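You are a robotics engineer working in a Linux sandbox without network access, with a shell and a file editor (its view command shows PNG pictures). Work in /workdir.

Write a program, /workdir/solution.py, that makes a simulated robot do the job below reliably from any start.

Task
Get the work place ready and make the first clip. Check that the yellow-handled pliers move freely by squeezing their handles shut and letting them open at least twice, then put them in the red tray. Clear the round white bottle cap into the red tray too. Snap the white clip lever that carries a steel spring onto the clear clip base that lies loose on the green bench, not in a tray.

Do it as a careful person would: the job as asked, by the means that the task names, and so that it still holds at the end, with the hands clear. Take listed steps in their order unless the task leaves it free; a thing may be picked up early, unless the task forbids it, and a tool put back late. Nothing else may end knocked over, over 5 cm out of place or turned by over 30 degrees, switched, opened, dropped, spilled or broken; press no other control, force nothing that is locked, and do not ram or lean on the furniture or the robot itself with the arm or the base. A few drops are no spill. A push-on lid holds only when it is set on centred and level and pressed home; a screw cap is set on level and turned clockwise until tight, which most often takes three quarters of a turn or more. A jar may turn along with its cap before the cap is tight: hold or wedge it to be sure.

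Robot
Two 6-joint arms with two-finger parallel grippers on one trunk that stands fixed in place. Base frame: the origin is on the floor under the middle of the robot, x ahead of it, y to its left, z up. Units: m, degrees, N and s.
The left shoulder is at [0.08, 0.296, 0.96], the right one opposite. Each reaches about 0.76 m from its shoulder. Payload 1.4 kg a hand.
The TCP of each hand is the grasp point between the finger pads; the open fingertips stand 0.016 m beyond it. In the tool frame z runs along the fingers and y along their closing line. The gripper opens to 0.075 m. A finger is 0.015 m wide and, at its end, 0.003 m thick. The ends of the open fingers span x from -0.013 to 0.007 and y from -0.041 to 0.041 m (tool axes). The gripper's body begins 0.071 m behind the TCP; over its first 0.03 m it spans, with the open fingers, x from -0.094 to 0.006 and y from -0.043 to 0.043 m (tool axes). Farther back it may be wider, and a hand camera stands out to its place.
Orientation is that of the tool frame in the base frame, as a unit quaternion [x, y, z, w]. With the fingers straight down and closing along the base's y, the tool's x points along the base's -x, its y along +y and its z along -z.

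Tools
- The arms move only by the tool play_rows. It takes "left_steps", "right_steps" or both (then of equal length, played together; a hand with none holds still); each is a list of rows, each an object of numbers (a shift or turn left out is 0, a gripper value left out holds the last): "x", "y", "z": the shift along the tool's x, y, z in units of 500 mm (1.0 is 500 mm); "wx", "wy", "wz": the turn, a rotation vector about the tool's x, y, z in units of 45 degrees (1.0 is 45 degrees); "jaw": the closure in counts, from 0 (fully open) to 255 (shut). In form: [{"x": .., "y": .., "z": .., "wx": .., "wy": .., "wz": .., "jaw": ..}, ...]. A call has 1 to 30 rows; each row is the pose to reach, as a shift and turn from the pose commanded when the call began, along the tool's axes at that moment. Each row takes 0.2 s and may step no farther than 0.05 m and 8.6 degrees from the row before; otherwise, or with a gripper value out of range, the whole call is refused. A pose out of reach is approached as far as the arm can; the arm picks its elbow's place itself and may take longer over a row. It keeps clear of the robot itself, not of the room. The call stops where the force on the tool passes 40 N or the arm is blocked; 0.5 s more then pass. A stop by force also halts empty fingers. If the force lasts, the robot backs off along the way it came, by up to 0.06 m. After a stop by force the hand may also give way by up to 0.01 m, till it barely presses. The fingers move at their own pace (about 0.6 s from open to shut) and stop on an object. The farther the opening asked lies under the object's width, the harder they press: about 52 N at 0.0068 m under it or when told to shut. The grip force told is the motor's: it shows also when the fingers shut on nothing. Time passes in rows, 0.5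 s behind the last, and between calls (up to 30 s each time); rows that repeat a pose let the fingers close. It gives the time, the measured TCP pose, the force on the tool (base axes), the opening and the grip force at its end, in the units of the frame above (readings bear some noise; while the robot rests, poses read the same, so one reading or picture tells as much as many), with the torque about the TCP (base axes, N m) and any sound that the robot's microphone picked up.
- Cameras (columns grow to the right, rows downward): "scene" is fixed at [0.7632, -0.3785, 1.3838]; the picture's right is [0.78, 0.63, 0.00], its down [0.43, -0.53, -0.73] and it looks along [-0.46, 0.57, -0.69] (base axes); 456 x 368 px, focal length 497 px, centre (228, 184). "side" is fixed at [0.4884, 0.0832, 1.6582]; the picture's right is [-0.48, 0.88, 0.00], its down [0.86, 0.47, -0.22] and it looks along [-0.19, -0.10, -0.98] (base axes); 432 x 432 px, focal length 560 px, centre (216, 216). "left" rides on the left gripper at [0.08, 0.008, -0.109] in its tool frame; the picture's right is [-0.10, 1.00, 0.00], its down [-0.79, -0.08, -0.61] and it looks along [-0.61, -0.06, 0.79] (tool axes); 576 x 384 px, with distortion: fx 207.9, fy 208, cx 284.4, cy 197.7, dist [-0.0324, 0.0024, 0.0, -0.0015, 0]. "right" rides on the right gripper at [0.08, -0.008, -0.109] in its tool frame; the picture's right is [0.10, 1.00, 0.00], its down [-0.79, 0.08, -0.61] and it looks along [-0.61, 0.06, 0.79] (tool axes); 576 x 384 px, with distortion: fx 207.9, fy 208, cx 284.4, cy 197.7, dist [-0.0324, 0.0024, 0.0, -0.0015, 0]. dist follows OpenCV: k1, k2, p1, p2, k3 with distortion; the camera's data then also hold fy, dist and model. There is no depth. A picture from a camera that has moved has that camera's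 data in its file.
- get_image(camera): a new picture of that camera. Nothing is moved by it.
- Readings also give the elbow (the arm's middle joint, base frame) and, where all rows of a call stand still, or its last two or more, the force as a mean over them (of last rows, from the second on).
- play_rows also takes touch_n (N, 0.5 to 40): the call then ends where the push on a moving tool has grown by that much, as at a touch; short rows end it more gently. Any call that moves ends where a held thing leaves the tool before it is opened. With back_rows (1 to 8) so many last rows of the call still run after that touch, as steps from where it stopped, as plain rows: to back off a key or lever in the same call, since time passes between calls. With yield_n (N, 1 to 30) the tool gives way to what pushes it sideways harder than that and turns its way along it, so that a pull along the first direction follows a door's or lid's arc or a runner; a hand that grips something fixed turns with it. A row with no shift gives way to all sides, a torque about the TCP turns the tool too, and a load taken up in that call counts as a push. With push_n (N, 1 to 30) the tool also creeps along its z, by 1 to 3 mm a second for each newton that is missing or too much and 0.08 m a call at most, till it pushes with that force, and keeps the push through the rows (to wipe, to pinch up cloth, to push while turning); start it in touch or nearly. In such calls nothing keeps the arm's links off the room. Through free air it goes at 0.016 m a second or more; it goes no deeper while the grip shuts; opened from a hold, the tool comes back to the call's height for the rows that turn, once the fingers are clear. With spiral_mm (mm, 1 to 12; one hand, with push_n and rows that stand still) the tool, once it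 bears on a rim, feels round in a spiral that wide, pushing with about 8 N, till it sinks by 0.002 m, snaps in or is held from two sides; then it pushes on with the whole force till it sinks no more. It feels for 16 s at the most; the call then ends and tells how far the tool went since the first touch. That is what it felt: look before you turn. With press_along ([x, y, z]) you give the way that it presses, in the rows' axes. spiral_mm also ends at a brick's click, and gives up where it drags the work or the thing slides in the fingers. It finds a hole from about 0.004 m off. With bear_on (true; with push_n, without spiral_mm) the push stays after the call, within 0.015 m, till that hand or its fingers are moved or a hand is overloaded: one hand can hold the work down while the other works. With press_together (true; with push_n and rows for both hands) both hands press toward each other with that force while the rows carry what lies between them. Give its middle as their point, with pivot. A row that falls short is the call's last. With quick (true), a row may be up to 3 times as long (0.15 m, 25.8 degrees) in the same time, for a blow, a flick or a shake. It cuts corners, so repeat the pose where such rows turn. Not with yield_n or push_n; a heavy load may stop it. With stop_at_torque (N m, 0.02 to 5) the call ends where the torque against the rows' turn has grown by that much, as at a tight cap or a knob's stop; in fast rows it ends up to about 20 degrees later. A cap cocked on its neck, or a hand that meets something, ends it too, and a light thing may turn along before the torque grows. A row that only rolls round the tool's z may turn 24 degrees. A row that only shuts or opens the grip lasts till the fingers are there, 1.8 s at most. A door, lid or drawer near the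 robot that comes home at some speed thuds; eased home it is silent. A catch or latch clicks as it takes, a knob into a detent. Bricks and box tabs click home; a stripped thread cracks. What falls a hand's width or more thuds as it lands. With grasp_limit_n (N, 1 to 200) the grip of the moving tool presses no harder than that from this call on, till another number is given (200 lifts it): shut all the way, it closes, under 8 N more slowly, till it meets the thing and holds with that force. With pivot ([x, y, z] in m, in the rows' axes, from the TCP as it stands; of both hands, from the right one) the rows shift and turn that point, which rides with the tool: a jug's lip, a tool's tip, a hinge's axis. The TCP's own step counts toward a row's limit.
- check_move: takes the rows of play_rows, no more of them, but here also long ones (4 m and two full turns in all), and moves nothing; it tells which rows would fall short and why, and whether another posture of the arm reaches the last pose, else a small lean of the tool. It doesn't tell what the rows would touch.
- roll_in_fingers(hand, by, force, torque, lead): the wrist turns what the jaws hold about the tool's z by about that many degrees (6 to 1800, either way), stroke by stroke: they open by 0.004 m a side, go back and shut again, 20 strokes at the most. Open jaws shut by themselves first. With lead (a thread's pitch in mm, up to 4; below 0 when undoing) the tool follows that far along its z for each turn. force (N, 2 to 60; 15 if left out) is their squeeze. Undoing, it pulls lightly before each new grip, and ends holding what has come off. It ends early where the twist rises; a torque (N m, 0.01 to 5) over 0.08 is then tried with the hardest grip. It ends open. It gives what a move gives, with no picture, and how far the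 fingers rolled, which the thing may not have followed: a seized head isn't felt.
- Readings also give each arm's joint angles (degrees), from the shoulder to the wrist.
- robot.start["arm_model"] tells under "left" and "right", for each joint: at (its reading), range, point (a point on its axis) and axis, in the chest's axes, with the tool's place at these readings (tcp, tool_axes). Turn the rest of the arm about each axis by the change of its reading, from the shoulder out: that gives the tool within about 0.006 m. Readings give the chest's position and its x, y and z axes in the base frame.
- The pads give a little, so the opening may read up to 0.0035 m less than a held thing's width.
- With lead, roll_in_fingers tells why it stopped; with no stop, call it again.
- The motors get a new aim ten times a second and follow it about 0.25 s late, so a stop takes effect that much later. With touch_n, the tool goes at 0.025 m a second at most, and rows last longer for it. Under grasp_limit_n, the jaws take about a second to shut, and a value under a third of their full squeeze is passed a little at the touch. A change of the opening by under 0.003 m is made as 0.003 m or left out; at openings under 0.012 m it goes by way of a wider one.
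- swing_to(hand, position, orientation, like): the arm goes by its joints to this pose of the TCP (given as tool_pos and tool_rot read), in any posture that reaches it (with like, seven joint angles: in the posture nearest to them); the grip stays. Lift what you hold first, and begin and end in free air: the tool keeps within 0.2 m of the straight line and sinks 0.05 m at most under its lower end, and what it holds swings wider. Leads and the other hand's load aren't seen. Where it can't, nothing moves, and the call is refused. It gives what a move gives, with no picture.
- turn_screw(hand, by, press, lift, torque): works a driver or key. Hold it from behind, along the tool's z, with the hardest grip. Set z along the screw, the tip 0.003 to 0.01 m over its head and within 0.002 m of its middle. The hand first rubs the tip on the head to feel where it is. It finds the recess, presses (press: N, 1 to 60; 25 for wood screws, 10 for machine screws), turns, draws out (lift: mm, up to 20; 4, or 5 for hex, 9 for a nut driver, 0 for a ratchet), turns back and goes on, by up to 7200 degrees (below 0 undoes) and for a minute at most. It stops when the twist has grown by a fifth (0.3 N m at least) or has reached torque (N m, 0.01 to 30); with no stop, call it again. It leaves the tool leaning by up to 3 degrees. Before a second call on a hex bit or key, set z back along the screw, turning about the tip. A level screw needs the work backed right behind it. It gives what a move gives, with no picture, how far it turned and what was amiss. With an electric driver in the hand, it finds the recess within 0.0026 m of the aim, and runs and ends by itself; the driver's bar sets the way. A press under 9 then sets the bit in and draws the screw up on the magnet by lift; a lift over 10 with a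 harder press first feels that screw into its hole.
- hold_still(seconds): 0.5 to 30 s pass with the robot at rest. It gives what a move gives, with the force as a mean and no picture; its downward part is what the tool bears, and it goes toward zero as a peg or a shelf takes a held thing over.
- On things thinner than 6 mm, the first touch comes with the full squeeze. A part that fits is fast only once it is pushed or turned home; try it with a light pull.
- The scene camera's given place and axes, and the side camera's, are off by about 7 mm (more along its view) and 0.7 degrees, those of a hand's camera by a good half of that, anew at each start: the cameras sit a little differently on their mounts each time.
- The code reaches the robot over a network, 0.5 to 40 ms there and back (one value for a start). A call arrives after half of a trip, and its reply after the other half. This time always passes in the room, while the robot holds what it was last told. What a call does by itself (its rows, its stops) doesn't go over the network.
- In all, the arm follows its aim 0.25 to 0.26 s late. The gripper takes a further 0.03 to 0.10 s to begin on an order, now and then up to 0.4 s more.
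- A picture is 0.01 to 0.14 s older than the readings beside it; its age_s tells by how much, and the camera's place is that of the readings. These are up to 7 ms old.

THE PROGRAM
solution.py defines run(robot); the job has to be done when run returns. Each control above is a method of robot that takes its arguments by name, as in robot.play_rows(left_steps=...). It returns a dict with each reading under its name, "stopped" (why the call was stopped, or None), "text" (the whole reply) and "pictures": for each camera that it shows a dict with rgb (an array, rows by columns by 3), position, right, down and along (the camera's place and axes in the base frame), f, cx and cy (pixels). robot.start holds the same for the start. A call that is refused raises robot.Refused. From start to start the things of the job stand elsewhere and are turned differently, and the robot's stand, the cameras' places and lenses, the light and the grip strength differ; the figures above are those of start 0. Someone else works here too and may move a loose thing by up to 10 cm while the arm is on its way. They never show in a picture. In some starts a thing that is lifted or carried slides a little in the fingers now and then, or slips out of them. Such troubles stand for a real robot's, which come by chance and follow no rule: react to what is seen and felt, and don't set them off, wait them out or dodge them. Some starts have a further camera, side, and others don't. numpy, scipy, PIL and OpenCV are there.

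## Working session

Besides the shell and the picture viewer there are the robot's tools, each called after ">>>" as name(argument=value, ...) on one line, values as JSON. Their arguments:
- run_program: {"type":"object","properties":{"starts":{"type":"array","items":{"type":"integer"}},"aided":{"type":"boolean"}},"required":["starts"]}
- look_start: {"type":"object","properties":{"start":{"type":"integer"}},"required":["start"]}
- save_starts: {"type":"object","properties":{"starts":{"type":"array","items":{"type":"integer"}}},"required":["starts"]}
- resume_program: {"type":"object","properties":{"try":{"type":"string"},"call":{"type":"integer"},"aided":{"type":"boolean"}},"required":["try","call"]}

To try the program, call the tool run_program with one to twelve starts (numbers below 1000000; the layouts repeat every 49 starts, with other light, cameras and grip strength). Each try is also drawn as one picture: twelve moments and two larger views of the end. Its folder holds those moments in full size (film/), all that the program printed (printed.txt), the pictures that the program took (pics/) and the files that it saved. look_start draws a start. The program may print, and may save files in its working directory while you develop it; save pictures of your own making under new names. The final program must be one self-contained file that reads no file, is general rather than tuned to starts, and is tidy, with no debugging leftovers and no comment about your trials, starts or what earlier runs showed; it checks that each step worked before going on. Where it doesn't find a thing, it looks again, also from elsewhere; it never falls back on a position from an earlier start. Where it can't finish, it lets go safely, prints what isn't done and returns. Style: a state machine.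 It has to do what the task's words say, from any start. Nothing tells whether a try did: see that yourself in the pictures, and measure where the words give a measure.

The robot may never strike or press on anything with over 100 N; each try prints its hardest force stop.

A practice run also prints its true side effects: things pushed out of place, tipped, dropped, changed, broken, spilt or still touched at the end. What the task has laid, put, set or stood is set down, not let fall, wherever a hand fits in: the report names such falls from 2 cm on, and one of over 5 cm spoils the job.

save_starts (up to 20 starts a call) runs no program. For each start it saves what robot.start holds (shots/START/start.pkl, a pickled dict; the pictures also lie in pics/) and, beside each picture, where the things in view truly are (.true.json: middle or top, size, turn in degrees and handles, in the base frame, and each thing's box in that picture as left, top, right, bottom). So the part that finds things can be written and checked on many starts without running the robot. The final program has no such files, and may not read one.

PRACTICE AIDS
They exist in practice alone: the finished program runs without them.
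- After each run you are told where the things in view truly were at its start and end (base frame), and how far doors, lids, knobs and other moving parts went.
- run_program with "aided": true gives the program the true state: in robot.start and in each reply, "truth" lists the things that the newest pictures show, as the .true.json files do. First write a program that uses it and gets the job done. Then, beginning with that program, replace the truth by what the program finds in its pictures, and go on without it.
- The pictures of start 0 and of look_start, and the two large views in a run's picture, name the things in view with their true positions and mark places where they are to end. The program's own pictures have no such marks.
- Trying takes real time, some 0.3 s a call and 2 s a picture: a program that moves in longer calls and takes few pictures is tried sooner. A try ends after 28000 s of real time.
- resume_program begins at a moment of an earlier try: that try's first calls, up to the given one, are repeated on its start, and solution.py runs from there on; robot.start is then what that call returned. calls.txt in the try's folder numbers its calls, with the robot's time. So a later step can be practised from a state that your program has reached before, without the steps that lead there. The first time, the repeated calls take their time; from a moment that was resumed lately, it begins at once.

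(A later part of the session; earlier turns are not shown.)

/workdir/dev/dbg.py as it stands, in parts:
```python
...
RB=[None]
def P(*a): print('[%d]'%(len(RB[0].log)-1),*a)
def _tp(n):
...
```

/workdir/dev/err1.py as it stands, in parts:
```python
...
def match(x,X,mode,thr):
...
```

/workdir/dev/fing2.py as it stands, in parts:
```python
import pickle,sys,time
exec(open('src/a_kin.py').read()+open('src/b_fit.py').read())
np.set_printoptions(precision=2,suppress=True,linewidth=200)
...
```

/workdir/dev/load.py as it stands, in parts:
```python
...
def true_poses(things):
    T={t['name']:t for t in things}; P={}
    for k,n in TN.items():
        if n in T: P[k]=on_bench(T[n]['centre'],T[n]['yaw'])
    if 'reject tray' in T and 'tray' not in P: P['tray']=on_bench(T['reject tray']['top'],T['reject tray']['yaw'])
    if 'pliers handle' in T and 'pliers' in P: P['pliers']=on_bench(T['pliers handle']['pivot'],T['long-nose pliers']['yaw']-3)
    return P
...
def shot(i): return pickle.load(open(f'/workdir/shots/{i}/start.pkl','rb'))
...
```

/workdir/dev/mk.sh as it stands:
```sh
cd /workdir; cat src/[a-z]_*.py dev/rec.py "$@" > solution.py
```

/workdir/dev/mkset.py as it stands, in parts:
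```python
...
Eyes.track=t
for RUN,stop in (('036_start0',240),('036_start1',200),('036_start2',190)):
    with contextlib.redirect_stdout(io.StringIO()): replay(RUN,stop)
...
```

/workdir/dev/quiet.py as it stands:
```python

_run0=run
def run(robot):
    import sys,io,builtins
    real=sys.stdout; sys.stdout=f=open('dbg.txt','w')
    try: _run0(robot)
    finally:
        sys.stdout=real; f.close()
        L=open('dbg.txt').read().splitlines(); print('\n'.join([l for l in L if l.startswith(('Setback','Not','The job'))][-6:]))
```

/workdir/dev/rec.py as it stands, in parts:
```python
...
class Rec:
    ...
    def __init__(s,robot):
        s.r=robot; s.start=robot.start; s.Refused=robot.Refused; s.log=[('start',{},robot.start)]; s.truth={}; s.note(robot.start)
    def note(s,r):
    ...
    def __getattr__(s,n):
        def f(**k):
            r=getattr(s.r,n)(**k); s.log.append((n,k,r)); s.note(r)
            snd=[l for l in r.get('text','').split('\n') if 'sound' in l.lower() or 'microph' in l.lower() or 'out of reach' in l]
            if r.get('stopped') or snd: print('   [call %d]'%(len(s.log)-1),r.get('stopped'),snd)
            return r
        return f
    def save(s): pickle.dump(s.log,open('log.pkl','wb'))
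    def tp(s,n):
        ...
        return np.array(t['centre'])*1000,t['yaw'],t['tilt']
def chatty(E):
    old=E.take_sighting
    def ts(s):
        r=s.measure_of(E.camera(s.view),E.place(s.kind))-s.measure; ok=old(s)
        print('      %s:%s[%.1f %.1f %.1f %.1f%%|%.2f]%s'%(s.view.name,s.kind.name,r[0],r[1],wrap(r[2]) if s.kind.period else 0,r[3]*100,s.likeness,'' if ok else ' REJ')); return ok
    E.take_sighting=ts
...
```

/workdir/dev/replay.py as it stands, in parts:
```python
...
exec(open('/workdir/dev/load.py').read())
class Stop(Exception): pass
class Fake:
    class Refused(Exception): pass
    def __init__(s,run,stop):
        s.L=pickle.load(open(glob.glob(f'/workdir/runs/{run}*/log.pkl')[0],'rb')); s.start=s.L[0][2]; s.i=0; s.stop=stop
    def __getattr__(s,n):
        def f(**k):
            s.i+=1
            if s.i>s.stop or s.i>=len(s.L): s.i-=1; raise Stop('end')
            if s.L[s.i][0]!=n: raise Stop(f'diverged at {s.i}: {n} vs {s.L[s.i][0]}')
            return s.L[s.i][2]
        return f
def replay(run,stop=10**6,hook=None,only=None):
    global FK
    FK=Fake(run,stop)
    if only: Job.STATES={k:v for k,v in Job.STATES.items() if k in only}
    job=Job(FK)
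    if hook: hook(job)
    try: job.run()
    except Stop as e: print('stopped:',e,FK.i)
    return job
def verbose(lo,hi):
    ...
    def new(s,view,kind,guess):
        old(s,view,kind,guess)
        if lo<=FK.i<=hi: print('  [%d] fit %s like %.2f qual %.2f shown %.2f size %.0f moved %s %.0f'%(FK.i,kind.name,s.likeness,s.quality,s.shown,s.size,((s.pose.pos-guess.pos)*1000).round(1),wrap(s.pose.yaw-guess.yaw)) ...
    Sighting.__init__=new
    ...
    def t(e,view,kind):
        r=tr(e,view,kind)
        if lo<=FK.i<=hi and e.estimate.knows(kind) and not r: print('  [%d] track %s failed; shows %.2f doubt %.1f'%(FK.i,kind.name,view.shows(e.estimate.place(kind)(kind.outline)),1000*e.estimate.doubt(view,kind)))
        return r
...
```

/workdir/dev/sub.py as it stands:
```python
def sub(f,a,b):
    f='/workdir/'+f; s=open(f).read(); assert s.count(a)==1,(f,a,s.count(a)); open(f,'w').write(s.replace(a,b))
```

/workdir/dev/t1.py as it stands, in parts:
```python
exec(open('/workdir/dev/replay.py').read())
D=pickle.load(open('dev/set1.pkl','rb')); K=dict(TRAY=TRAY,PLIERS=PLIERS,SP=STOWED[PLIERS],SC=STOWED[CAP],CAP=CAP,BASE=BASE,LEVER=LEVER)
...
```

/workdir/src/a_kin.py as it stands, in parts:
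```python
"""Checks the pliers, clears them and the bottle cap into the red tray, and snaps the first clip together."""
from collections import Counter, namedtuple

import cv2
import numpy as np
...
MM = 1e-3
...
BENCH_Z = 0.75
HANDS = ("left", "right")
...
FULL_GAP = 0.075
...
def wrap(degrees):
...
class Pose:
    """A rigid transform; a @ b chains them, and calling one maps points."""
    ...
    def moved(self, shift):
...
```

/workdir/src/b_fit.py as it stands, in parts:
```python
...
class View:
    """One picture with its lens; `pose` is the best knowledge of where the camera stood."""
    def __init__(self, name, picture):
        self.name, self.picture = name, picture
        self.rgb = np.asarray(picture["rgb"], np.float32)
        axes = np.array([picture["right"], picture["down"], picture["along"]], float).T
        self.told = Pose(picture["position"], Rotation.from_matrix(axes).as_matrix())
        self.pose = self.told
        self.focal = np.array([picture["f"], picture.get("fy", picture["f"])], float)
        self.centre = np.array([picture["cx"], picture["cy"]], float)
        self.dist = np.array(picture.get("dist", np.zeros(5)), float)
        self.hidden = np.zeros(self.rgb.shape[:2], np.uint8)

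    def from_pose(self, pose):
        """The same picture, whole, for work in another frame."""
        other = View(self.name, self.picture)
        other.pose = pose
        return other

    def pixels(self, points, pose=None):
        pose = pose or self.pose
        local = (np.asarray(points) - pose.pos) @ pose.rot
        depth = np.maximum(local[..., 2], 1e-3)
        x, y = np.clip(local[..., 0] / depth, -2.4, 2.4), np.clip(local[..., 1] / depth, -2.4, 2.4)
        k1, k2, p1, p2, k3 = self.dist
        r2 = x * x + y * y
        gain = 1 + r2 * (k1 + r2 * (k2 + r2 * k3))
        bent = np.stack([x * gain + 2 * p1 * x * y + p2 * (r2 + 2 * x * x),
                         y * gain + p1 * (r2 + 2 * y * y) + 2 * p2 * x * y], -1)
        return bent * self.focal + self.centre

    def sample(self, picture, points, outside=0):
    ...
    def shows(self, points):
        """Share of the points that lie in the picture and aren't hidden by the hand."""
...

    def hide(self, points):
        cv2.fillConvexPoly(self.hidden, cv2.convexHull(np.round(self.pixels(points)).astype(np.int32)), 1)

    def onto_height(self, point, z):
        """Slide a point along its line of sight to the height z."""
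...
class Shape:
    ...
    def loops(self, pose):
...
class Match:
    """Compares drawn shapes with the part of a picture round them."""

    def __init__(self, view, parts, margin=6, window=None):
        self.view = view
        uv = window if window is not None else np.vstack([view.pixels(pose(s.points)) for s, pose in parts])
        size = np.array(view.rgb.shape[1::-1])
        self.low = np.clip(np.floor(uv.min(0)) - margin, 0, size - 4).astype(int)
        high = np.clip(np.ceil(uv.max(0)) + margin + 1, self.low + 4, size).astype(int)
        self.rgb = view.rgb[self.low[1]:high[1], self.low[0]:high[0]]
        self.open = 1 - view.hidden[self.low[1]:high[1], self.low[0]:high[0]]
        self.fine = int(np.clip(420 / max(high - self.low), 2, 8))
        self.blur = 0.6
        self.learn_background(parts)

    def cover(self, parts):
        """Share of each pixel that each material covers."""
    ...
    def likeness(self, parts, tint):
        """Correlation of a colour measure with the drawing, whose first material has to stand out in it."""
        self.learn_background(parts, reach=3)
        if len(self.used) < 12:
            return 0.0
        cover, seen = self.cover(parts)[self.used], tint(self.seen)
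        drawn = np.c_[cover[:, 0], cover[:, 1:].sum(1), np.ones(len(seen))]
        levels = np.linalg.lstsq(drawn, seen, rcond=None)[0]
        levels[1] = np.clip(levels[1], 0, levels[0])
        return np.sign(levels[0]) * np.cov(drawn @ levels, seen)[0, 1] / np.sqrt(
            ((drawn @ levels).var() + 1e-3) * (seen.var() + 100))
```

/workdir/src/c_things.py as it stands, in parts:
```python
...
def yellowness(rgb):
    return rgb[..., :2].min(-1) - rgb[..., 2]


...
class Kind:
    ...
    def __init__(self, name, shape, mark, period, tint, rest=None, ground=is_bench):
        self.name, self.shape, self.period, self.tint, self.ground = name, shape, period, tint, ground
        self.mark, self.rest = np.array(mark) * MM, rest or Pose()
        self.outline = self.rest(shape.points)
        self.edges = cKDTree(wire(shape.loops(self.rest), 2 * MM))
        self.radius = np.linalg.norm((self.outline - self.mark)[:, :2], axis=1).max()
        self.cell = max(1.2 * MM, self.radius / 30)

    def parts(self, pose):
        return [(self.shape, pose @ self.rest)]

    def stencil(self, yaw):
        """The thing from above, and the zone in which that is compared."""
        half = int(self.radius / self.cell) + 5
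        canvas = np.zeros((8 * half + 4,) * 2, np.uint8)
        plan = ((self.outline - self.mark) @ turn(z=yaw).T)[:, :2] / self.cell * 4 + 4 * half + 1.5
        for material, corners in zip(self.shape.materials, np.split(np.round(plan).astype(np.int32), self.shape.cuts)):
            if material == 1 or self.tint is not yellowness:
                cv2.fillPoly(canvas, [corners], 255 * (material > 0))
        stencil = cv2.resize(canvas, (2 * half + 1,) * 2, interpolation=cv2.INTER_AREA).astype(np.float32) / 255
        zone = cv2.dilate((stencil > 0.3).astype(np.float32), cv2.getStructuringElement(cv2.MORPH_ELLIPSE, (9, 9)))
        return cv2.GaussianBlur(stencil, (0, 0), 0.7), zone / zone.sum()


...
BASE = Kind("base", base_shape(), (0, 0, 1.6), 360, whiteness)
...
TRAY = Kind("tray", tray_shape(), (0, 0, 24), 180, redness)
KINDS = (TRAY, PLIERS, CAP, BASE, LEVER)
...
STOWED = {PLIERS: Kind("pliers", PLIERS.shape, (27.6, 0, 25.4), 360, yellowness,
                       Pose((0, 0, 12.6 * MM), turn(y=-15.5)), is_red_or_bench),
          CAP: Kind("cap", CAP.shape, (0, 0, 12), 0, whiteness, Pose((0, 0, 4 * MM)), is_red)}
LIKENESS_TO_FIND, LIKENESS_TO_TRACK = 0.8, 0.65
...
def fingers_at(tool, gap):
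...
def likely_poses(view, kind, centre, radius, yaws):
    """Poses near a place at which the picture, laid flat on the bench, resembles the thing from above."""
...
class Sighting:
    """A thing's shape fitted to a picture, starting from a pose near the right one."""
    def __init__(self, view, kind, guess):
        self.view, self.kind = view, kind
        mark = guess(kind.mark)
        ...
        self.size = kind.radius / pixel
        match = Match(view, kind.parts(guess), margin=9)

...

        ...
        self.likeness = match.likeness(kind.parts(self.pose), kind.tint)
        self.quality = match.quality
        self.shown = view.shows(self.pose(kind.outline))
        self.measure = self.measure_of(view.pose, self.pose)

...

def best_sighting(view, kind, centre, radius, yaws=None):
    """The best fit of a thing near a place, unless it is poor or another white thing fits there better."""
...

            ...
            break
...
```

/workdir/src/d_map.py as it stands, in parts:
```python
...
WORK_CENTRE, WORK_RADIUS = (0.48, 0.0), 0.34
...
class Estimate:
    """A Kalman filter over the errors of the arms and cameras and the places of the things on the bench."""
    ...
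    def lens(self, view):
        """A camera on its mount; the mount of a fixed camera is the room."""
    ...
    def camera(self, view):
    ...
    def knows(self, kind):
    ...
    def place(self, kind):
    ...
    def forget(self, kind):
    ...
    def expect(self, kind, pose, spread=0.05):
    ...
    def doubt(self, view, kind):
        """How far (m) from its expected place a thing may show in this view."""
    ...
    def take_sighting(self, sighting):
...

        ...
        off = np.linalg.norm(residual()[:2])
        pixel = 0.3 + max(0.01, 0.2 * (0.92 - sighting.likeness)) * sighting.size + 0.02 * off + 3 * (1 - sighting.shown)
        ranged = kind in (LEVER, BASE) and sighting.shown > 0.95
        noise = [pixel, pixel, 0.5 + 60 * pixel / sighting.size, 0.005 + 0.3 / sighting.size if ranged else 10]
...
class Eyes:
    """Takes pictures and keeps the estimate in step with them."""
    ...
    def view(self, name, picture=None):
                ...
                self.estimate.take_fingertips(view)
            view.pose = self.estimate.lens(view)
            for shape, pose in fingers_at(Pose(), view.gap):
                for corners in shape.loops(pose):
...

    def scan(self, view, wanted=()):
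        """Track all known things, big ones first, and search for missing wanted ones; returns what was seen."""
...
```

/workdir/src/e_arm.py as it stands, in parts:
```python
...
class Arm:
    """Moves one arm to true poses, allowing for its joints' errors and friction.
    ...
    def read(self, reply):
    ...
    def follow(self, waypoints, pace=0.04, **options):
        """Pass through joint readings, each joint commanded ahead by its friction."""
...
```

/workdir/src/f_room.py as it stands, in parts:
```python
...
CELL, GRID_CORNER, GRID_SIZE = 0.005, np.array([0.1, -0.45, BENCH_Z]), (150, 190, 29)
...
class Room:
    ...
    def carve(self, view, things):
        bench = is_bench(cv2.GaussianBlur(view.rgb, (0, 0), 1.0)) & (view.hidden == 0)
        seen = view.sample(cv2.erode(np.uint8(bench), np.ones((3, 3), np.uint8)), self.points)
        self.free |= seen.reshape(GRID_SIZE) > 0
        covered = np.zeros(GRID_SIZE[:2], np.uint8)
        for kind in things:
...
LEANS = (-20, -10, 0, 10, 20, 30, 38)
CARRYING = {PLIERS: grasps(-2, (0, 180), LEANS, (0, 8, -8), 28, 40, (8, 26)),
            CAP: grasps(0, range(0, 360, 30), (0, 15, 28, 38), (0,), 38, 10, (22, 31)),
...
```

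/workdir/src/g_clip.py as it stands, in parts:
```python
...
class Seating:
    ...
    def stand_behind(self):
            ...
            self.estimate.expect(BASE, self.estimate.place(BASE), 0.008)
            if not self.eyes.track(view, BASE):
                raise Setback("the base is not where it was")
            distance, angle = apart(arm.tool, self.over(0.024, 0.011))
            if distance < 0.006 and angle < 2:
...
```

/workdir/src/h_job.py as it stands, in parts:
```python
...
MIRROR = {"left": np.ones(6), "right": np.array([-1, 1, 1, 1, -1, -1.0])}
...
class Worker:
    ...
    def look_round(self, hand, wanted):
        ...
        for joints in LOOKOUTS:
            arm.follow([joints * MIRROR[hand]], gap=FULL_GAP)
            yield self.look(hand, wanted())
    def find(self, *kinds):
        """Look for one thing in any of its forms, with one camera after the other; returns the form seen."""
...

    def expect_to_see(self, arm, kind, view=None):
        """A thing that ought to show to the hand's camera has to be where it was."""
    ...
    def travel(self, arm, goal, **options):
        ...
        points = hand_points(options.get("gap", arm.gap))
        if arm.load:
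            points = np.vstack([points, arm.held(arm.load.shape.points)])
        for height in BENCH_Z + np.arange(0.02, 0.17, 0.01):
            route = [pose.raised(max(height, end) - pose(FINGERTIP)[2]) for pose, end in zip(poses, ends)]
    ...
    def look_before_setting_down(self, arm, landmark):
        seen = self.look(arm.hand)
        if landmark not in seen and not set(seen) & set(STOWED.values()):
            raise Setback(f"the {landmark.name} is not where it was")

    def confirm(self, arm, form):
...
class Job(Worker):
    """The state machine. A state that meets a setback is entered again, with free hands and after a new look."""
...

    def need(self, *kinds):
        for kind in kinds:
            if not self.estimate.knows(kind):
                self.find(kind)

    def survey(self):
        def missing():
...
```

View /workdir/dev/a.png

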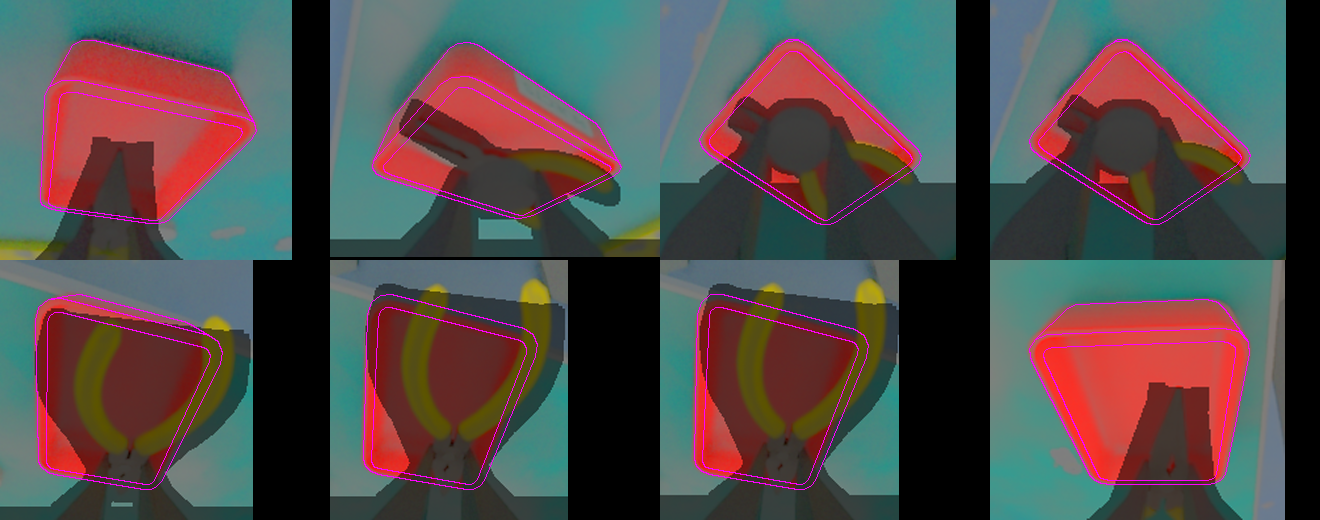

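```bash
cd /workdir; cp -r src old/src2; python3 - <<'E'
exec(open('dev/sub.py').read())
sub('src/b_fit.py','''    def pixels(self, points, pose=None):''','''    def without(self, parts):
        """The same view with these shapes masked."""
        other = copy(self)
        other.hidden = np.zeros_like(self.hidden)
        for shape, pose in parts:
            for corners in shape.loops(pose):
                cv2.fillConvexPoly(other.hidden, cv2.convexHull(np.round(self.pixels(corners)).astype(np.int32)), 1)
        other.hidden = self.hidden | cv2.dilate(other.hidden, np.ones((5, 5), np.uint8))
        return other

    def pixels(self, points, pose=None):''')
sub('src/b_fit.py','''    def hide(self, points):
        cv2.fillConvexPoly(self.hidden, cv2.convexHull(np.round(self.pixels(points)).astype(np.int32)), 1)

''','')
sub('src/b_fit.py','''        other = View(self.name, self.picture)
        other.pose = pose
        return other''','''        other = copy(self)
        other.pose, other.hidden = pose, np.zeros_like(self.hidden)
        return other''')
sub('src/b_fit.py','self.name, self.picture = name, picture','self.name = name')
sub('src/a_kin.py','from collections import Counter, namedtuple\n','from collections import Counter, namedtuple\nfrom copy import copy\n')
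sub('src/b_fit.py','def __init__(self, view, parts, margin=6, window=None):','def __init__(self, view, parts, margin=6, window=None, unshaded=False):')
sub('src/b_fit.py','''        self.open = 1 - view''','''        if unshaded:
            self.rgb = 400 * self.rgb / (self.rgb.sum(-1, keepdims=True) + 40)
        self.open = 1 - view''')
sub('src/b_fit.py','''whose first material has to stand out in it."""''','''whose first material has to stand out in it.
        Where little of that material shows, the quality of the fit has to do."""''')
sub('src/b_fit.py','''        drawn = np.c_[cover''','''        if cover[:, 0].sum() < 0.2 * cover.sum():
            return self.quality
        drawn = np.c_[cover''')
sub('src/c_things.py','    return rgb[..., :2].min(-1) - rgb[..., 2]\n','    return np.maximum(rgb[..., :2].min(-1) - rgb[..., 2], 0)\n')
sub('src/c_things.py','match = Match(view, kind.parts(guess), margin=9)','match = Match(view, kind.parts(guess), margin=9, unshaded=kind.tint is yellowness)')
sub('src/c_things.py','''        self.quality = match.quality
        self.shown = view.shows(self.pose(kind.outline))''','''        self.shown = kind.share_shown(view, self.pose)''')
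sub('src/c_things.py','''        self.cell = max(1.2 * MM, self.radius / 30)
''','''        self.cell = max(1.2 * MM, self.radius / 30)
        self.least_shown = 0.7 if tint is whiteness else 0.25
''')
sub('src/c_things.py','''    def stencil(self, yaw):''','''    def share_shown(self, view, pose):
        return view.shows(pose(self.edges.data))

    def stencil(self, yaw):''')
s=open('src/c_things.py').read()
s=s[:s.index('def best_sighting')]+'''def ranked_sightings(view, kind, poses, least_shown, least_likeness):
    fits = [Sighting(view, kind, pose) for pose in poses]
    return sorted((fit for fit in fits if fit.shown > least_shown and fit.likeness > least_likeness),
                  key=lambda fit: -fit.likeness)


def sighting_near(view, kind, place, radius):
    """The best fit of a thing close to its expected pose."""
    poses = likely_poses(view, kind, place(kind.mark), radius, place.yaw + np.array([-10, 0, 10] if kind.period else [0]))
    if kind.tint is not whiteness:
        poses = poses[:1] + [place]
    return next(iter(ranked_sightings(view, kind, poses, kind.least_shown - 0.1, LIKENESS_TO_TRACK)), None)


def sighting_anywhere(view, kind, centre, radius):
    """The best fit of a thing in a circle, unless another thing of its colour fits there better."""
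    def fits(what, at, within, to_beat):
        poses = likely_poses(view, what, at, within, np.arange(0, what.period or 1, 15))
        return ranked_sightings(view, what, poses, 0.7, to_beat)

    rivals = [other for other in KINDS if other.name != kind.name and other.tint is kind.tint]
    for fit in fits(kind, centre, radius, LIKENESS_TO_FIND):
        if not any(fits(other, fit.pose(kind.mark), 0.008, fit.likeness) for other in rivals):
            return fit
    return None
'''
open('src/c_things.py','w').write(s)
s=open('src/d_map.py').read()
a=s.index('            view.pose = self.estimate.lens(view)\n'); 
s=s[:a]+'''            arm, view.pose = self.arms[name], self.estimate.lens(view)
            view.hidden[int(view.pixels([0.006, 0, -0.03])[1]):] = 1
            view = view.without(fingers_at(Pose(), view.gap) + ([(arm.load.shape, arm.held)] if arm.load else []))
        view.pose = self.estimate.camera(view)
        return view

    def uncluttered(self, view, kind):
        """The tray is seen without what lies in it."""
        content = [form for form in STOWED.values() if kind is TRAY and self.estimate.knows(form)]
        return view.without([part for form in content for part in form.parts(self.estimate.place(form))])

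    def in_sight(self, view, kind):
        return kind.share_shown(view, self.estimate.place(kind)) > kind.least_shown

    def track(self, view, kind):
        """See a thing where it is expected, and learn from that."""
        if not self.estimate.knows(kind) or not self.in_sight(view, kind):
            return False
        radius = 0.006 + 2.5 * self.estimate.doubt(view, kind)
        return self.learn(view, sighting_near(self.uncluttered(view, kind), kind, self.estimate.place(kind), radius))

    def search(self, view, kind):
        """Look for a thing all over the work place and in any turn, wherever it was before."""
        sighting = sighting_anywhere(view, kind, WORK_CENTRE, WORK_RADIUS)
        if sighting:
            mark = sighting.pose(kind.mark)
            self.estimate.expect(kind, sighting.pose.moved(view.onto_height(mark, BENCH_Z + kind.mark[2]) - mark))
        return self.learn(view, sighting)

    def learn(self, view, sighting):
        if sighting is None or not self.estimate.take_sighting(sighting):
            return False
        view.pose = self.estimate.camera(view)
        return True

'''+s[s.index('    def scan(self'):]
open('src/d_map.py','w').write(s)
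sub('src/d_map.py','''        pixel = 0.3 + max(0.01, 0.2 * (0.92 - sighting.likeness)) * sighting.size + 0.02 * off + 3 * (1 - sighting.shown)
''','''        flaws = 0.2 * max(0.05, 0.92 - sighting.likeness) + 0.06 * (1 - sighting.shown) ** 2
        pixel = 0.3 + flaws * sighting.size + 0.02 * off + 3 * (1 - sighting.shown)
''')
sub('src/f_room.py','''        seen = view.sample(cv2.erode(np.uint8(bench), np.ones((3, 3), np.uint8)), self.points)
        self.free |= seen.reshape(GRID_SIZE) > 0
''','''        bench = cv2.erode(np.uint8(bench), np.ones((3, 3), np.uint8))
        for level in range(GRID_SIZE[2]):
            self.free[..., level] |= view.sample(bench, self.points[:, :, level]) > 0
''')
sub('src/f_room.py','28, 40, (8, 26))','28, 40, (13, 20))')
sub('src/h_job.py','arm.follow([joints * MIRROR[hand]], gap=FULL_GAP)','arm.follow([joints * MIRROR[hand]], gap=None if arm.load else FULL_GAP)')
sub('src/h_job.py','''        if landmark not in seen and not set(seen) & set(STOWED.values()):
            raise''','''        if landmark not in seen and not set(seen) & set(STOWED.values()):
            self.estimate.forget(landmark)
            raise''')
sub('src/h_job.py','''            if arm.load:
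                kind, grasp''','''            if arm.load:
                self.need(*(kind for kind in (TRAY, BASE) if kind is not arm.load))
                kind, grasp''')
sub('src/h_job.py','''    def need(self, *kinds):
        for kind in kinds:
            if not self.estimate.knows(kind):
                self.find(kind)

''','')
sub('src/h_job.py','''    def expect_to_see(''','''    def need(self, *kinds):
        for kind in kinds:
            if not self.estimate.knows(kind):
                self.find(kind)

    def expect_to_see(''')
sub('src/g_clip.py','''            if not self.eyes.track(view, BASE):
''','''            if not self.eyes.track(view, BASE):
                self.estimate.forget(BASE)
''')
s=open('dev/rec.py').read()
s=s[:s.index('def chatty')].replace("s.log=[('start',{},robot.start)];","s.n=0; s.f=open('log.pkl','wb'); pickle.dump(('start',{},robot.start),s.f);").replace("s.log.append((n,k,r));","s.n+=1; pickle.dump((n,k,r),s.f);").replace("(len(s.log)-1)","s.n").replace("def save(s): pickle.dump(s.log,open('log.pkl','wb'))","def save(s): s.f.close()")
s=s.replace("""            r=getattr(s.r,n)(**k); s.n""","""            try: r=getattr(s.r,n)(**k)
            except s.Refused as e:
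                s.n+=1; pickle.dump((n,k,{'refused':str(e)}),s.f); raise
            s.n""").replace("r.get('stopped'),snd)","r.get('stopped'),[l[:150] for l in snd])")
open('dev/rec.py','w').write(s)
sub('dev/dbg.py',"(len(RB[0].log)-1)","RB[0].n")
sub('dev/replay.py',"""s.L=pickle.load(open(glob.glob(f'/workdir/runs/{run}*/log.pkl')[0],'rb'));""","""s.L=read_log(run);""")
sub('dev/replay.py',"class Stop(","""def read_log(run):
    f=open(glob.glob(f'/workdir/runs/{run}*/log.pkl')[0],'rb'); L=[]
    while True:
        try: x=pickle.load(f)
        except (EOFError,pickle.UnpicklingError): return L
        if isinstance(x,list): return x
        L.append(x)
class Stop(""")
sub('dev/replay.py',"            return s.L[s.i][2]","            if 'refused' in s.L[s.i][2]: raise s.Refused(s.L[s.i][2]['refused'])\n            return s.L[s.i][2]")
sub('dev/replay.py',"qual %.2f shown","shown"); sub('dev/replay.py',"s.likeness,s.quality,s.shown","s.likeness,s.shown")
sub('dev/replay.py',"view.shows(e.estimate.place(kind)(kind.outline))","kind.share_shown(view,e.estimate.place(kind))")
E
cat > dev/t2.py <<'E'
exec(open('/workdir/dev/replay.py').read())
verbose(50,126)
import io,contextlib
b=io.StringIO()
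with contextlib.redirect_stdout(b): replay('036_start0',70)
print('\n'.join(l for l in b.getvalue().splitlines() if 'pliers' in l))
b=io.StringIO()
with contextlib.redirect_stdout(b): replay('036_start2',130)
print('\n'.join(l for l in b.getvalue().splitlines() if 'pliers' in l or 'tray' in l or 'stop' in l))
L=read_log('036_start1'); print([[t.get('angle',t) for t in L[i][2]['truth'] if t['name']=='pliers handle'] for i in (62,)])
E
python3 dev/t2.py
```

```text
  [50] fit pliers like 0.89 shown 0.99 size 67 moved [ 0.7 -0.4 -1.5] 1
  [50] fit pliers like 0.88 shown 0.99 size 66 moved [-3.7  0.2  0. ] 1
  [50]   take pliers res -0.0 4.5 1.1 0.0% 
  [50] fit tray like 0.91 shown 1.00 size 46 moved [-1.3  2.9 -1.9] -0
  [50] fit tray like 0.91 shown 1.00 size 47 moved [ 1.9 -1.8 -1.2] -0
  [50]   take tray res -0.0 -0.8 -0.4 -0.9% 
  [54] fit pliers like 0.89 shown 1.00 size 65 moved [ 0.6 -0.1  0.5] 1
  [54] fit pliers like 0.89 shown 1.00 size 65 moved [-1.2  0.6  0.8] 0
  [54]   take pliers res -0.8 0.5 0.3 0.6% 
  [54] fit tray like 0.92 shown 1.00 size 47 moved [-0.7  0.5 -2.5] 0
  [54] fit tray like 0.92 shown 1.00 size 47 moved [ 2.  -1.5 -2.6] 0
  [54]   take tray res -0.5 0.2 0.4 -1.2% 
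  [56] fit pliers like 0.86 shown 0.42 size 79 moved [-0.3  0.3  0.8] 1
  [56]   take pliers res -1.0 -0.4 1.3 0.4% 
  [58] fit pliers like 0.89 shown 0.38 size 86 moved [-0.5  1.1  0.3] 2
  [58]   take pliers res -2.5 0.0 2.2 0.3% 
stopped: diverged at 65: play_rows vs get_image 65
[[{'name': 'pliers handle', 'centre': [0.348, 0.158, 0.755], 'handles': [[0.34, 0.133, 0.755]], 'moves': 'turns', 'axis': [0.0, 0.0, -1.0], 'pivot': [0.354, 0.181, 0.755], 'now': 18.5, 'shut_open': [0.0, 18.0]}]]
```

```bash
cd /workdir; python3 - <<'E'
exec(open('dev/sub.py').read())
sub('dev/replay.py',"""            if s.L[s.i][0]!=n: raise Stop(f'diverged at {s.i}: {n} vs {s.L[s.i][0]}')
""","""            if s.L[s.i][0]!=n and n=='play_rows':
                s.i-=1; s.extra+=1
                if s.extra>40: raise Stop('diverged')
                return [l for l in s.L[:s.i+1] if l[0]!='get_image'][-1][2]
            while s.L[s.i][0]!=n:
                for a in s.job.arms.values(): a.read(s.L[s.i][2])
                s.i+=1
            s.extra=0
            if n=='get_image' and k!=s.L[s.i][1]: raise Stop('other camera')
""")
sub('dev/replay.py',"s.stop=stop","s.stop=stop; s.extra=0")
sub('dev/replay.py',"    job=Job(FK)\n","    FK.job=job=Job(FK)\n")
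E
cat > dev/t2.py <<'E'
exec(open('/workdir/dev/replay.py').read())
verbose(54,130)
import io,contextlib
for run,stop in (('036_start0',66),('036_start2',130)):
    b=io.StringIO()
    with contextlib.redirect_stdout(b): replay(run,stop)
    print('\n'.join(l for l in b.getvalue().splitlines() if ('pliers' in l or 'tray' in l or 'stop' in l) and (stop<100 or ' fit ' not in l)))
L=read_log('036_start1'); print([[t['now'] for t in L[i][2]['truth'] if t['name']=='pliers handle'] for i in list(range(60,69))+[119,120,121,122]])
E
python3 dev/t2.py
cat > dev/det4.py <<'E'
exec(open('/workdir/dev/load.py').read())
TP=pickle.load(open('/workdir/dev/tp.pkl','rb'))
for i in range(int(sys.argv[1]),49,2):
    st=shot(i); E=Estimate(); class_=type('R',(),dict(start=st)); arms={h:Arm(h,class_,E) for h in HANDS}; eyes=Eyes(class_,E,arms)
    seen=eyes.scan(eyes.view('scene',st['pictures']['scene']),KINDS); out=''
    for k in KINDS:
        if k not in seen: out+=' MISSING '+k.name; continue
        p,y=TP[i][k.name]; e=E.place(k); d=np.linalg.norm(e.pos[:2]-p[:2])*1000; dy=wrap(e.yaw-y) if k.period==360 else 0
        if d>25 or abs(dy)>12: out+=' OFF %s %.0f %.0f'%(k.name,d,dy)
    if out: print(i,out)
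E
(python3 dev/det4.py 0 & python3 dev/det4.py 1; wait)
```

```text
Setback in checking the pliers: the pliers' handles did not shut
stopped: other camera 54
  [54]   take pliers res -0.8 0.5 0.3 0.6% 
  [54]   take tray res -0.5 0.2 0.4 -1.2% 
  [56]   take pliers res -1.0 -0.4 1.3 0.4% 
  [58]   take pliers res -2.5 0.0 2.2 0.3% 
Setback in putting the pliers in the tray: the fingers did not get down beside the pliers
  [65]   take pliers res -0.6 -3.0 1.1 -1.0% 
  [65] track tray failed; shows 0.20 doubt 3.5
  [66]   take pliers res -0.9 -2.3 1.5 -0.8% 
  [71] track pliers failed; shows 0.53 doubt 4.6
Setback in putting the pliers in the tray: the pliers is not where it was
stopped: other camera 90
[[-0.0], [-0.0], [18.5], [-0.0], [18.5], [-0.0], [18.5], [-0.0], [-0.0], [2.1], [18.5], [18.5], [18.5]]
3  OFF tray 27 0 OFF pliers 35 1 OFF base 32 2 OFF lever 32 2
25  OFF tray 25 0 OFF pliers 27 2 OFF base 26 1 OFF lever 30 1
2  OFF pliers 26 -0 OFF lever 27 0
18  OFF tray 29 0 OFF pliers 33 -0 OFF cap 26 0 OFF base 33 1 OFF lever 33 -2
36  MISSING lever
40  MISSING lever
42  MISSING lever
```

```bash
cd /workdir; rm -f runs/0[0-2]*/log.pkl; sh dev/mk.sh dev/dbg.py dev/quiet.py; python3 -c "import solution"; df -h /workdir | tail -1
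```

```text
/dev/vda        252G  2.4G   79G   3% /
```

>>> run_program(starts=[4,5,6,7,8,14], aided=true)

```text
start 4: the program ran to its end; ended at 199 s after 160 calls; force stops 0; side effects: none; picture: runs/037_start4/film.png
truly, at the start (base frame, m): pliers handle middle [0.395, 0.034, 0.755], turned to -0.0 degrees (shut 0.0, open 18.0); long-nose pliers middle [0.404, 0.058, 0.755], turned 172.0 degrees; reject tray top [0.507, -0.107, 0.754], turned -14.0 degrees; white bottle cap middle [0.54, 0.039, 0.755], turned -61.0 degrees; clear clip base middle [0.642, 0.005, 0.753], turned 54.0 degrees; sprung white clip lever middle [0.486, 0.161, 0.754], turned -135.0 degrees; red reject tray middle [0.507, -0.107, 0.764], turned -14.0 degrees; press lever middle [0.347, 0.531, 0.911], turned to -0.0 degrees (shut 0.0, open 42.0); clip thumb lever middle [0.672, 0.073, 0.758], turned to -0.0 degrees (shut 0.0, open 8.0); small blue basket middle [0.619, 0.371, 0.801], turned 151.0 degrees; spring press middle [0.352, 0.536, 0.789], turned 135.0 degrees
truly, at the end (base frame, m): pliers handle middle [0.495, -0.109, 0.771], turned to -0.0 degrees (shut 0.0, open 18.0); long-nose pliers middle [0.5, -0.083, 0.772], turned -176.0 degrees; reject tray top [0.507, -0.107, 0.754], turned -14.0 degrees; white bottle cap middle [0.521, -0.119, 0.759], turned -1.0 degrees; clear clip base middle [0.642, 0.005, 0.753], turned 54.0 degrees; press lever middle [0.347, 0.531, 0.911], turned to -0.0 degrees (shut 0.0, open 42.0); spring press middle [0.352, 0.536, 0.789], turned 135.0 degrees; sprung white clip lever middle [0.486, 0.161, 0.754], turned -135.0 degrees; small blue basket middle [0.619, 0.371, 0.801], turned 151.0 degrees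; red reject tray middle [0.507, -0.107, 0.764], turned -14.0 degrees
truly, parts that move: pliers handle turns from 0 (shut) to 18 (open) degrees: -0 at the start, -0 to 18.5 on the way, -0 at the end; press lever turns from 0 (shut) to 42 (open) degrees: -0 at the start, -0 to -0 on the way, -0 at the end; clip thumb lever turns from 0 (shut) to 8 (open) degrees: -0 at the start, -0 to -0 on the way, -0 at the end; clip thumb lever turns from 0 (shut) to 8 (open) degrees: -0 at the start, -0 to -0 on the way, -0 at the end; clip thumb lever turns from 0 (shut) to 8 (open) degrees: -0 at the start, -0 to -0 on the way, -0 at the end; clip thumb lever turns from 0 (shut) to 8 (open) degrees: -0 at the start, -0 to -0 on the way, -0 at the end; clip thumb lever turns from 0 (shut) to 8 (open) degrees: -0 at the start, -0 to -0 on the way, -0 at the end; clip thumb lever turns from 0 (shut) to 8 (open) degrees: -0 at the start, -0 to -0 on the way, -0 at the end
Setback in snapping the lever onto the base: the base cannot be reached
Setback in snapping the lever onto the base: the base cannot be reached
Setback in snapping the lever onto the base: the base cannot be reached
Setback in snapping the lever onto the base: the base cannot be reached
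Setback in snapping the lever onto the base: the base cannot be reached
Not done: snapping the lever onto the base

start 5: the program ran to its end; ended at 368 s after 289 calls; force stops 0; side effects: none; picture: runs/037_start5/film.png
truly, at the start (base frame, m): pliers handle middle [0.43, -0.075, 0.755], turned to -0.0 degrees (shut 0.0, open 18.0); long-nose pliers middle [0.404, -0.078, 0.755], turned -71.0 degrees; reject tray top [0.595, -0.167, 0.754], turned 57.0 degrees; white bottle cap middle [0.644, -0.08, 0.755], turned -136.0 degrees; clear clip base middle [0.385, 0.147, 0.753], turned 89.0 degrees; sprung white clip lever middle [0.451, 0.126, 0.754], turned -135.0 degrees; red reject tray middle [0.595, -0.167, 0.764], turned 57.0 degrees; clip thumb lever middle [0.637, 0.038, 0.758], turned to -0.0 degrees (shut 0.0, open 8.0); small blue basket middle [0.583, 0.336, 0.801], turned 151.0 degrees; clip thumb lever middle [0.673, 0.072, 0.758], turned to -0.0 degrees (shut 0.0, open 8.0); clip thumb lever middle [0.671, 0.004, 0.758], turned to -0.0 degrees (shut 0.0, open 8.0); yellow parts tray middle [0.688, 0.023, 0.759], turned 135.0 degrees; clip thumb lever middle [0.705, 0.04, 0.758], turned to -0.0 degrees (shut 0.0, open 8.0); spring press middle [0.316, 0.5, 0.789], turned 135.0 degrees; clip thumb lever middle [0.701, -0.026, 0.758], turned to -0.0 degrees (shut 0.0, open 8.0)
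truly, at the end (base frame, m): pliers handle middle [0.591, -0.141, 0.773], turned to -0.0 degrees (shut 0.0, open 18.0); long-nose pliers middle [0.606, -0.162, 0.771], turned 48.0 degrees; reject tray top [0.595, -0.166, 0.754], turned 57.0 degrees; white bottle cap middle [0.644, -0.08, 0.755], turned -136.0 degrees; clear clip base middle [0.386, 0.146, 0.753], turned 89.0 degrees; sprung white clip lever middle [0.386, 0.143, 0.754], turned 88.0 degrees; spring press middle [0.316, 0.5, 0.789], turned 135.0 degrees; steel clip spring middle [0.386, 0.138, 0.754], turned 88.0 degrees; small blue basket middle [0.583, 0.336, 0.801], turned 151.0 degrees
truly, parts that move: pliers handle turns from 0 (shut) to 18 (open) degrees: -0 at the start, -0 to 18.5 on the way, -0 at the end; clip thumb lever turns from 0 (shut) to 8 (open) degrees: -0 at the start, -0 to -0 on the way, -0 at the end; clip thumb lever turns from 0 (shut) to 8 (open) degrees: -0 at the start, -0 to -0 on the way, -0 at the end; clip thumb lever turns from 0 (shut) to 8 (open) degrees: -0 at the start, -0 to -0 on the way, -0 at the end; clip thumb lever turns from 0 (shut) to 8 (open) degrees: -0 at the start, -0 to -0 on the way, -0 at the end; clip thumb lever turns from 0 (shut) to 8 (open) degrees: -0 at the start, -0 to -0 on the way, -0 at the end; clip thumb lever turns from 0 (shut) to 8 (open) degrees: -0 at the start, -0 to -0 on the way, -0 at the end; press lever turns from 0 (shut) to 42 (open) degrees: -0 at the start, -0 to -0 on the way, -0 at the end
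Setback in putting the cap in the tray: the cap is not where it was
Setback in putting the cap in the tray: the cap is not where it was
Setback in putting the cap in the tray: the cap is not where it was
Setback in putting the cap in the tray: the cap is not where it was
Setback in putting the cap in the tray: the cap is not where it was
Not done: putting the cap in the tray

start 6: the program ran to its end; ended at 445 s after 330 calls; force stops 0; side effects: none; picture: runs/037_start6/film.png
truly, at the start (base frame, m): pliers handle middle [0.44, -0.047, 0.755], turned to -0.0 degrees (shut 0.0, open 18.0); long-nose pliers middle [0.425, -0.026, 0.755], turned -130.0 degrees; reject tray top [0.564, -0.206, 0.754], turned 151.0 degrees; white bottle cap middle [0.596, -0.091, 0.755], turned -43.0 degrees; clear clip base middle [0.511, 0.016, 0.753], turned 58.0 degrees; sprung white clip lever middle [0.416, 0.09, 0.754], turned -135.0 degrees; small blue basket middle [0.548, 0.301, 0.801], turned 151.0 degrees; red reject tray middle [0.564, -0.206, 0.764], turned 151.0 degrees; clip thumb lever middle [0.601, 0.003, 0.758], turned to -0.0 degrees (shut 0.0, open 8.0); press lever middle [0.277, 0.461, 0.911], turned to -0.0 degrees (shut 0.0, open 42.0); clip thumb lever middle [0.638, 0.036, 0.758], turned to -0.0 degrees (shut 0.0, open 8.0); clip thumb lever middle [0.635, -0.031, 0.758], turned to -0.0 degrees (shut 0.0, open 8.0); yellow parts tray middle [0.653, -0.012, 0.759], turned 135.0 degrees; clip thumb lever middle [0.67, 0.004, 0.758], turned to -0.0 degrees (shut 0.0, open 8.0); spring press middle [0.281, 0.465, 0.789], turned 135.0 degrees; clip thumb lever middle [0.666, -0.062, 0.758], turned to -0.0 degrees (shut 0.0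, open 8.0)
truly, at the end (base frame, m): pliers handle middle [0.551, -0.205, 0.771], turned to -0.0 degrees (shut 0.0, open 18.0); long-nose pliers middle [0.563, -0.182, 0.772], turned 168.0 degrees; reject tray top [0.564, -0.206, 0.754], turned 151.0 degrees; white bottle cap middle [0.596, -0.091, 0.755], turned -43.0 degrees; clear clip base middle [0.385, 0.032, 0.753], turned 31.0 degrees; press lever middle [0.277, 0.461, 0.911], turned to -0.0 degrees (shut 0.0, open 42.0); small blue basket middle [0.548, 0.301, 0.801], turned 151.0 degrees; spring press middle [0.281, 0.465, 0.789], turned 135.0 degrees; red reject tray middle [0.564, -0.206, 0.764], turned 151.0 degrees
truly, parts that move: pliers handle turns from 0 (shut) to 18 (open) degrees: -0 at the start, -0 to 18.5 on the way, -0 at the end; clip thumb lever turns from 0 (shut) to 8 (open) degrees: -0 at the start, -0 to -0 on the way, -0 at the end; press lever turns from 0 (shut) to 42 (open) degrees: -0 at the start, -0 to -0 on the way, -0 at the end; clip thumb lever turns from 0 (shut) to 8 (open) degrees: -0 at the start, -0 to -0 on the way, -0 at the end; clip thumb lever turns from 0 (shut) to 8 (open) degrees: -0 at the start, -0 to -0 on the way, -0 at the end; clip thumb lever turns from 0 (shut) to 8 (open) degrees: -0 at the start, -0 to -0 on the way, -0 at the end; clip thumb lever turns from 0 (shut) to 8 (open) degrees: -0 at the start, -0 to -0 on the way, -0 at the end; clip thumb lever turns from 0 (shut) to 8 (open) degrees: -0 at the start, -0 to -0 on the way, -0 at the end
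Setback in putting the cap in the tray: the cap is not where it was
Setback in putting the cap in the tray: the cap is not where it was
Setback in putting the cap in the tray: the cap is not where it was
Setback in putting the cap in the tray: the cap is not where it was
Setback in snapping the lever onto the base: the base is not where it was
Not done: putting the cap in the tray

start 7: the program ran to its end; ended at 374 s after 286 calls; force stops 0; side effects: none; picture: runs/037_start7/film.png
truly, at the start (base frame, m): pliers handle middle [0.379, 0.03, 0.755], turned to -0.0 degrees (shut 0.0, open 18.0); long-nose pliers middle [0.359, 0.015, 0.755], turned -40.0 degrees; reject tray top [0.532, -0.086, 0.754], turned 78.0 degrees; white bottle cap middle [0.59, 0.049, 0.755], turned -42.0 degrees; clear clip base middle [0.471, 0.084, 0.753], turned -139.0 degrees; sprung white clip lever middle [0.486, 0.161, 0.754], turned -135.0 degrees; red reject tray middle [0.532, -0.086, 0.764], turned 78.0 degrees; press lever middle [0.347, 0.531, 0.911], turned to -0.0 degrees (shut 0.0, open 42.0); clip thumb lever middle [0.672, 0.073, 0.758], turned to -0.0 degrees (shut 0.0, open 8.0); small blue basket middle [0.619, 0.371, 0.801], turned 151.0 degrees; spring press middle [0.352, 0.536, 0.789], turned 135.0 degrees
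truly, at the end (base frame, m): pliers handle middle [0.53, -0.072, 0.771], turned to -0.0 degrees (shut 0.0, open 18.0); long-nose pliers middle [0.556, -0.077, 0.772], turned 94.0 degrees; reject tray top [0.533, -0.085, 0.754], turned 78.0 degrees; white bottle cap middle [0.591, -0.009, 0.755], turned -39.0 degrees; clear clip base middle [0.465, 0.085, 0.753], turned -140.0 degrees; spring press middle [0.352, 0.536, 0.789], turned 135.0 degrees; small blue basket middle [0.619, 0.371, 0.801], turned 151.0 degrees; steel clip spring middle [0.472, 0.09, 0.754], turned -141.0 degrees
truly, parts that move: pliers handle turns from 0 (shut) to 18 (open) degrees: -0 at the start, -0 to 18.5 on the way, -0 at the end; press lever turns from 0 (shut) to 42 (open) degrees: -0 at the start, -0 to -0 on the way, -0 at the end; clip thumb lever turns from 0 (shut) to 8 (open) degrees: -0 at the start, -0 to -0 on the way, -0 at the end; clip thumb lever turns from 0 (shut) to 8 (open) degrees: -0 at the start, -0 to -0 on the way, -0 at the end; clip thumb lever turns from 0 (shut) to 8 (open) degrees: -0 at the start, -0 to -0 on the way, -0 at the end; clip thumb lever turns from 0 (shut) to 8 (open) degrees: -0 at the start, -0 to -0 on the way, -0 at the end; clip thumb lever turns from 0 (shut) to 8 (open) degrees: -0 at the start, -0 to -0 on the way, -0 at the end; clip thumb lever turns from 0 (shut) to 8 (open) degrees: -0 at the start, -0 to -0 on the way, -0 at the end
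Setback in putting the cap in the tray: the fingers missed the cap
Setback in putting the cap in the tray: the cap is not where it was
Setback in putting the cap in the tray: the cap is not where it was
Setback in putting the cap in the tray: the cap is not where it was
Setback in snapping the lever onto the base: the lever is not where it was
Not done: putting the cap in the tray

start 8: the program ran to its end; ended at 1793 s after 3106 calls; force stops 0; side effects: none; picture: runs/037_start8/film.png
truly, at the start (base frame, m): pliers handle middle [0.386, 0.028, 0.755], turned to -0.0 degrees (shut 0.0, open 18.0); long-nose pliers middle [0.383, 0.054, 0.755], turned -159.0 degrees; reject tray top [0.499, -0.189, 0.754], turned 70.0 degrees; white bottle cap middle [0.566, -0.066, 0.755], turned -48.0 degrees; clear clip base middle [0.546, 0.038, 0.753], turned 155.0 degrees; red reject tray middle [0.499, -0.189, 0.764], turned 70.0 degrees; sprung white clip lever middle [0.416, 0.161, 0.754], turned -135.0 degrees; clip thumb lever middle [0.601, 0.073, 0.758], turned to -0.0 degrees (shut 0.0, open 8.0); finished spring clip middle [0.599, 0.072, 0.757], turned -159.0 degrees; clip thumb lever middle [0.635, 0.039, 0.758], turned to -0.0 degrees (shut 0.0, open 8.0); clip thumb lever middle [0.666, 0.009, 0.758], turned to -0.0 degrees (shut 0.0, open 8.0); yellow parts tray middle [0.653, 0.059, 0.759], turned 135.0 degrees; clip thumb lever middle [0.638, 0.107, 0.758], turned to -0.0 degrees (shut 0.0, open 8.0); finished spring clip middle [0.636, 0.105, 0.757], turned -132.0 degrees
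truly, at the end (base frame, m): pliers handle middle [0.498, -0.205, 0.772], turned to -0.0 degrees (shut 0.0, open 18.0); long-nose pliers middle [0.474, -0.194, 0.772], turned -102.0 degrees; reject tray top [0.499, -0.191, 0.754], turned 70.0 degrees; white bottle cap middle [0.503, -0.217, 0.785], turned -134.0 degrees; clear clip base middle [0.43, 0.045, 0.753], turned -132.0 degrees; small blue basket middle [0.552, 0.376, 0.801], turned 152.0 degrees; red reject tray middle [0.499, -0.191, 0.764], turned 70.0 degrees; spring press middle [0.281, 0.536, 0.789], turned 135.0 degrees
truly, parts that move: pliers handle turns from 0 (shut) to 18 (open) degrees: -0 at the start, -0 to 18.5 on the way, -0 at the end; clip thumb lever turns from 0 (shut) to 8 (open) degrees: -0 at the start, -0 to -0 on the way, -0 at the end; clip thumb lever turns from 0 (shut) to 8 (open) degrees: -0 at the start, -0 to -0 on the way, -0 at the end; clip thumb lever turns from 0 (shut) to 8 (open) degrees: -0 at the start, -0 to -0 on the way, -0 at the end; clip thumb lever turns from 0 (shut) to 8 (open) degrees: -0 at the start, -0 to -0 on the way, -0 at the end; clip thumb lever turns from 0 (shut) to 8 (open) degrees: -0 at the start, -0 to -0 on the way, -0 at the end; clip thumb lever turns from 0 (shut) to 8 (open) degrees: -0 at the start, -0 to -0 on the way, -0 at the end; clip thumb lever turns from 0 (shut) to 8 (open) degrees: -0 at the start, -0 to -0 on the way, -0 at the end
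Setback in putting the cap in the tray: the cap is not where it was
Setback in snapping the lever onto the base: the lever did not snap onto the base
Setback in snapping the lever onto the base: the lever did not snap onto the base
Setback in snapping the lever onto the base: the lever did not snap onto the base
Setback in snapping the lever onto the base: the lever did not snap onto the base
Not done: checking the pliers

start 14: the program ran to its end; ended at 327 s after 311 calls; force stops 0; side effects: none; picture: runs/037_start14/film.png
truly, at the start (base frame, m): pliers handle middle [0.436, 0.111, 0.755], turned to -0.0 degrees (shut 0.0, open 18.0); long-nose pliers middle [0.461, 0.116, 0.755], turned 115.0 degrees; reject tray top [0.432, -0.061, 0.754], turned 20.0 degrees; white bottle cap middle [0.55, -0.108, 0.755], turned -66.0 degrees; clear clip base middle [0.557, -0.007, 0.753], turned 156.0 degrees; red reject tray middle [0.432, -0.061, 0.764], turned 20.0 degrees; sprung white clip lever middle [0.608, 0.17, 0.754], turned -180.0 degrees; clip thumb lever middle [0.677, -0.114, 0.758], turned to -0.0 degrees (shut 0.0, open 8.0); clip thumb lever middle [0.677, -0.071, 0.758], turned to -0.0 degrees (shut 0.0, open 8.0); clip thumb lever middle [0.677, -0.023, 0.758], turned to -0.0 degrees (shut 0.0, open 8.0); finished spring clip middle [0.674, -0.022, 0.757], turned 156.0 degrees; yellow parts tray middle [0.703, -0.07, 0.759], turned 90.0 degrees
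truly, at the end (base frame, m): pliers handle middle [0.441, -0.049, 0.771], turned to -0.0 degrees (shut 0.0, open 18.0); long-nose pliers middle [0.45, -0.073, 0.772], turned 36.0 degrees; reject tray top [0.432, -0.058, 0.754], turned 18.0 degrees; white bottle cap middle [0.414, -0.052, 0.759], turned -68.0 degrees; clear clip base middle [0.427, 0.052, 0.753], turned 60.0 degrees
truly, parts that move: pliers handle turns from 0 (shut) to 18 (open) degrees: -0 at the start, -0 to 18.5 on the way, -0 at the end; clip thumb lever turns from 0 (shut) to 8 (open) degrees: -0 at the start, -0 to -0 on the way, -0 at the end; clip thumb lever turns from 0 (shut) to 8 (open) degrees: -0 at the start, -0 to -0 on the way, -0 at the end; clip thumb lever turns from 0 (shut) to 8 (open) degrees: -0 at the start, -0 to -0 on the way, -0 at the end; clip thumb lever turns from 0 (shut) to 8 (open) degrees: -0 at the start, -0 to -0 on the way, -0 at the end; clip thumb lever turns from 0 (shut) to 8 (open) degrees: -0 at the start, -0 to -0 on the way, -0 at the end; clip thumb lever turns from 0 (shut) to 8 (open) degrees: -0 at the start, -0 to -0 on the way, -0 at the end
The job is done.
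```

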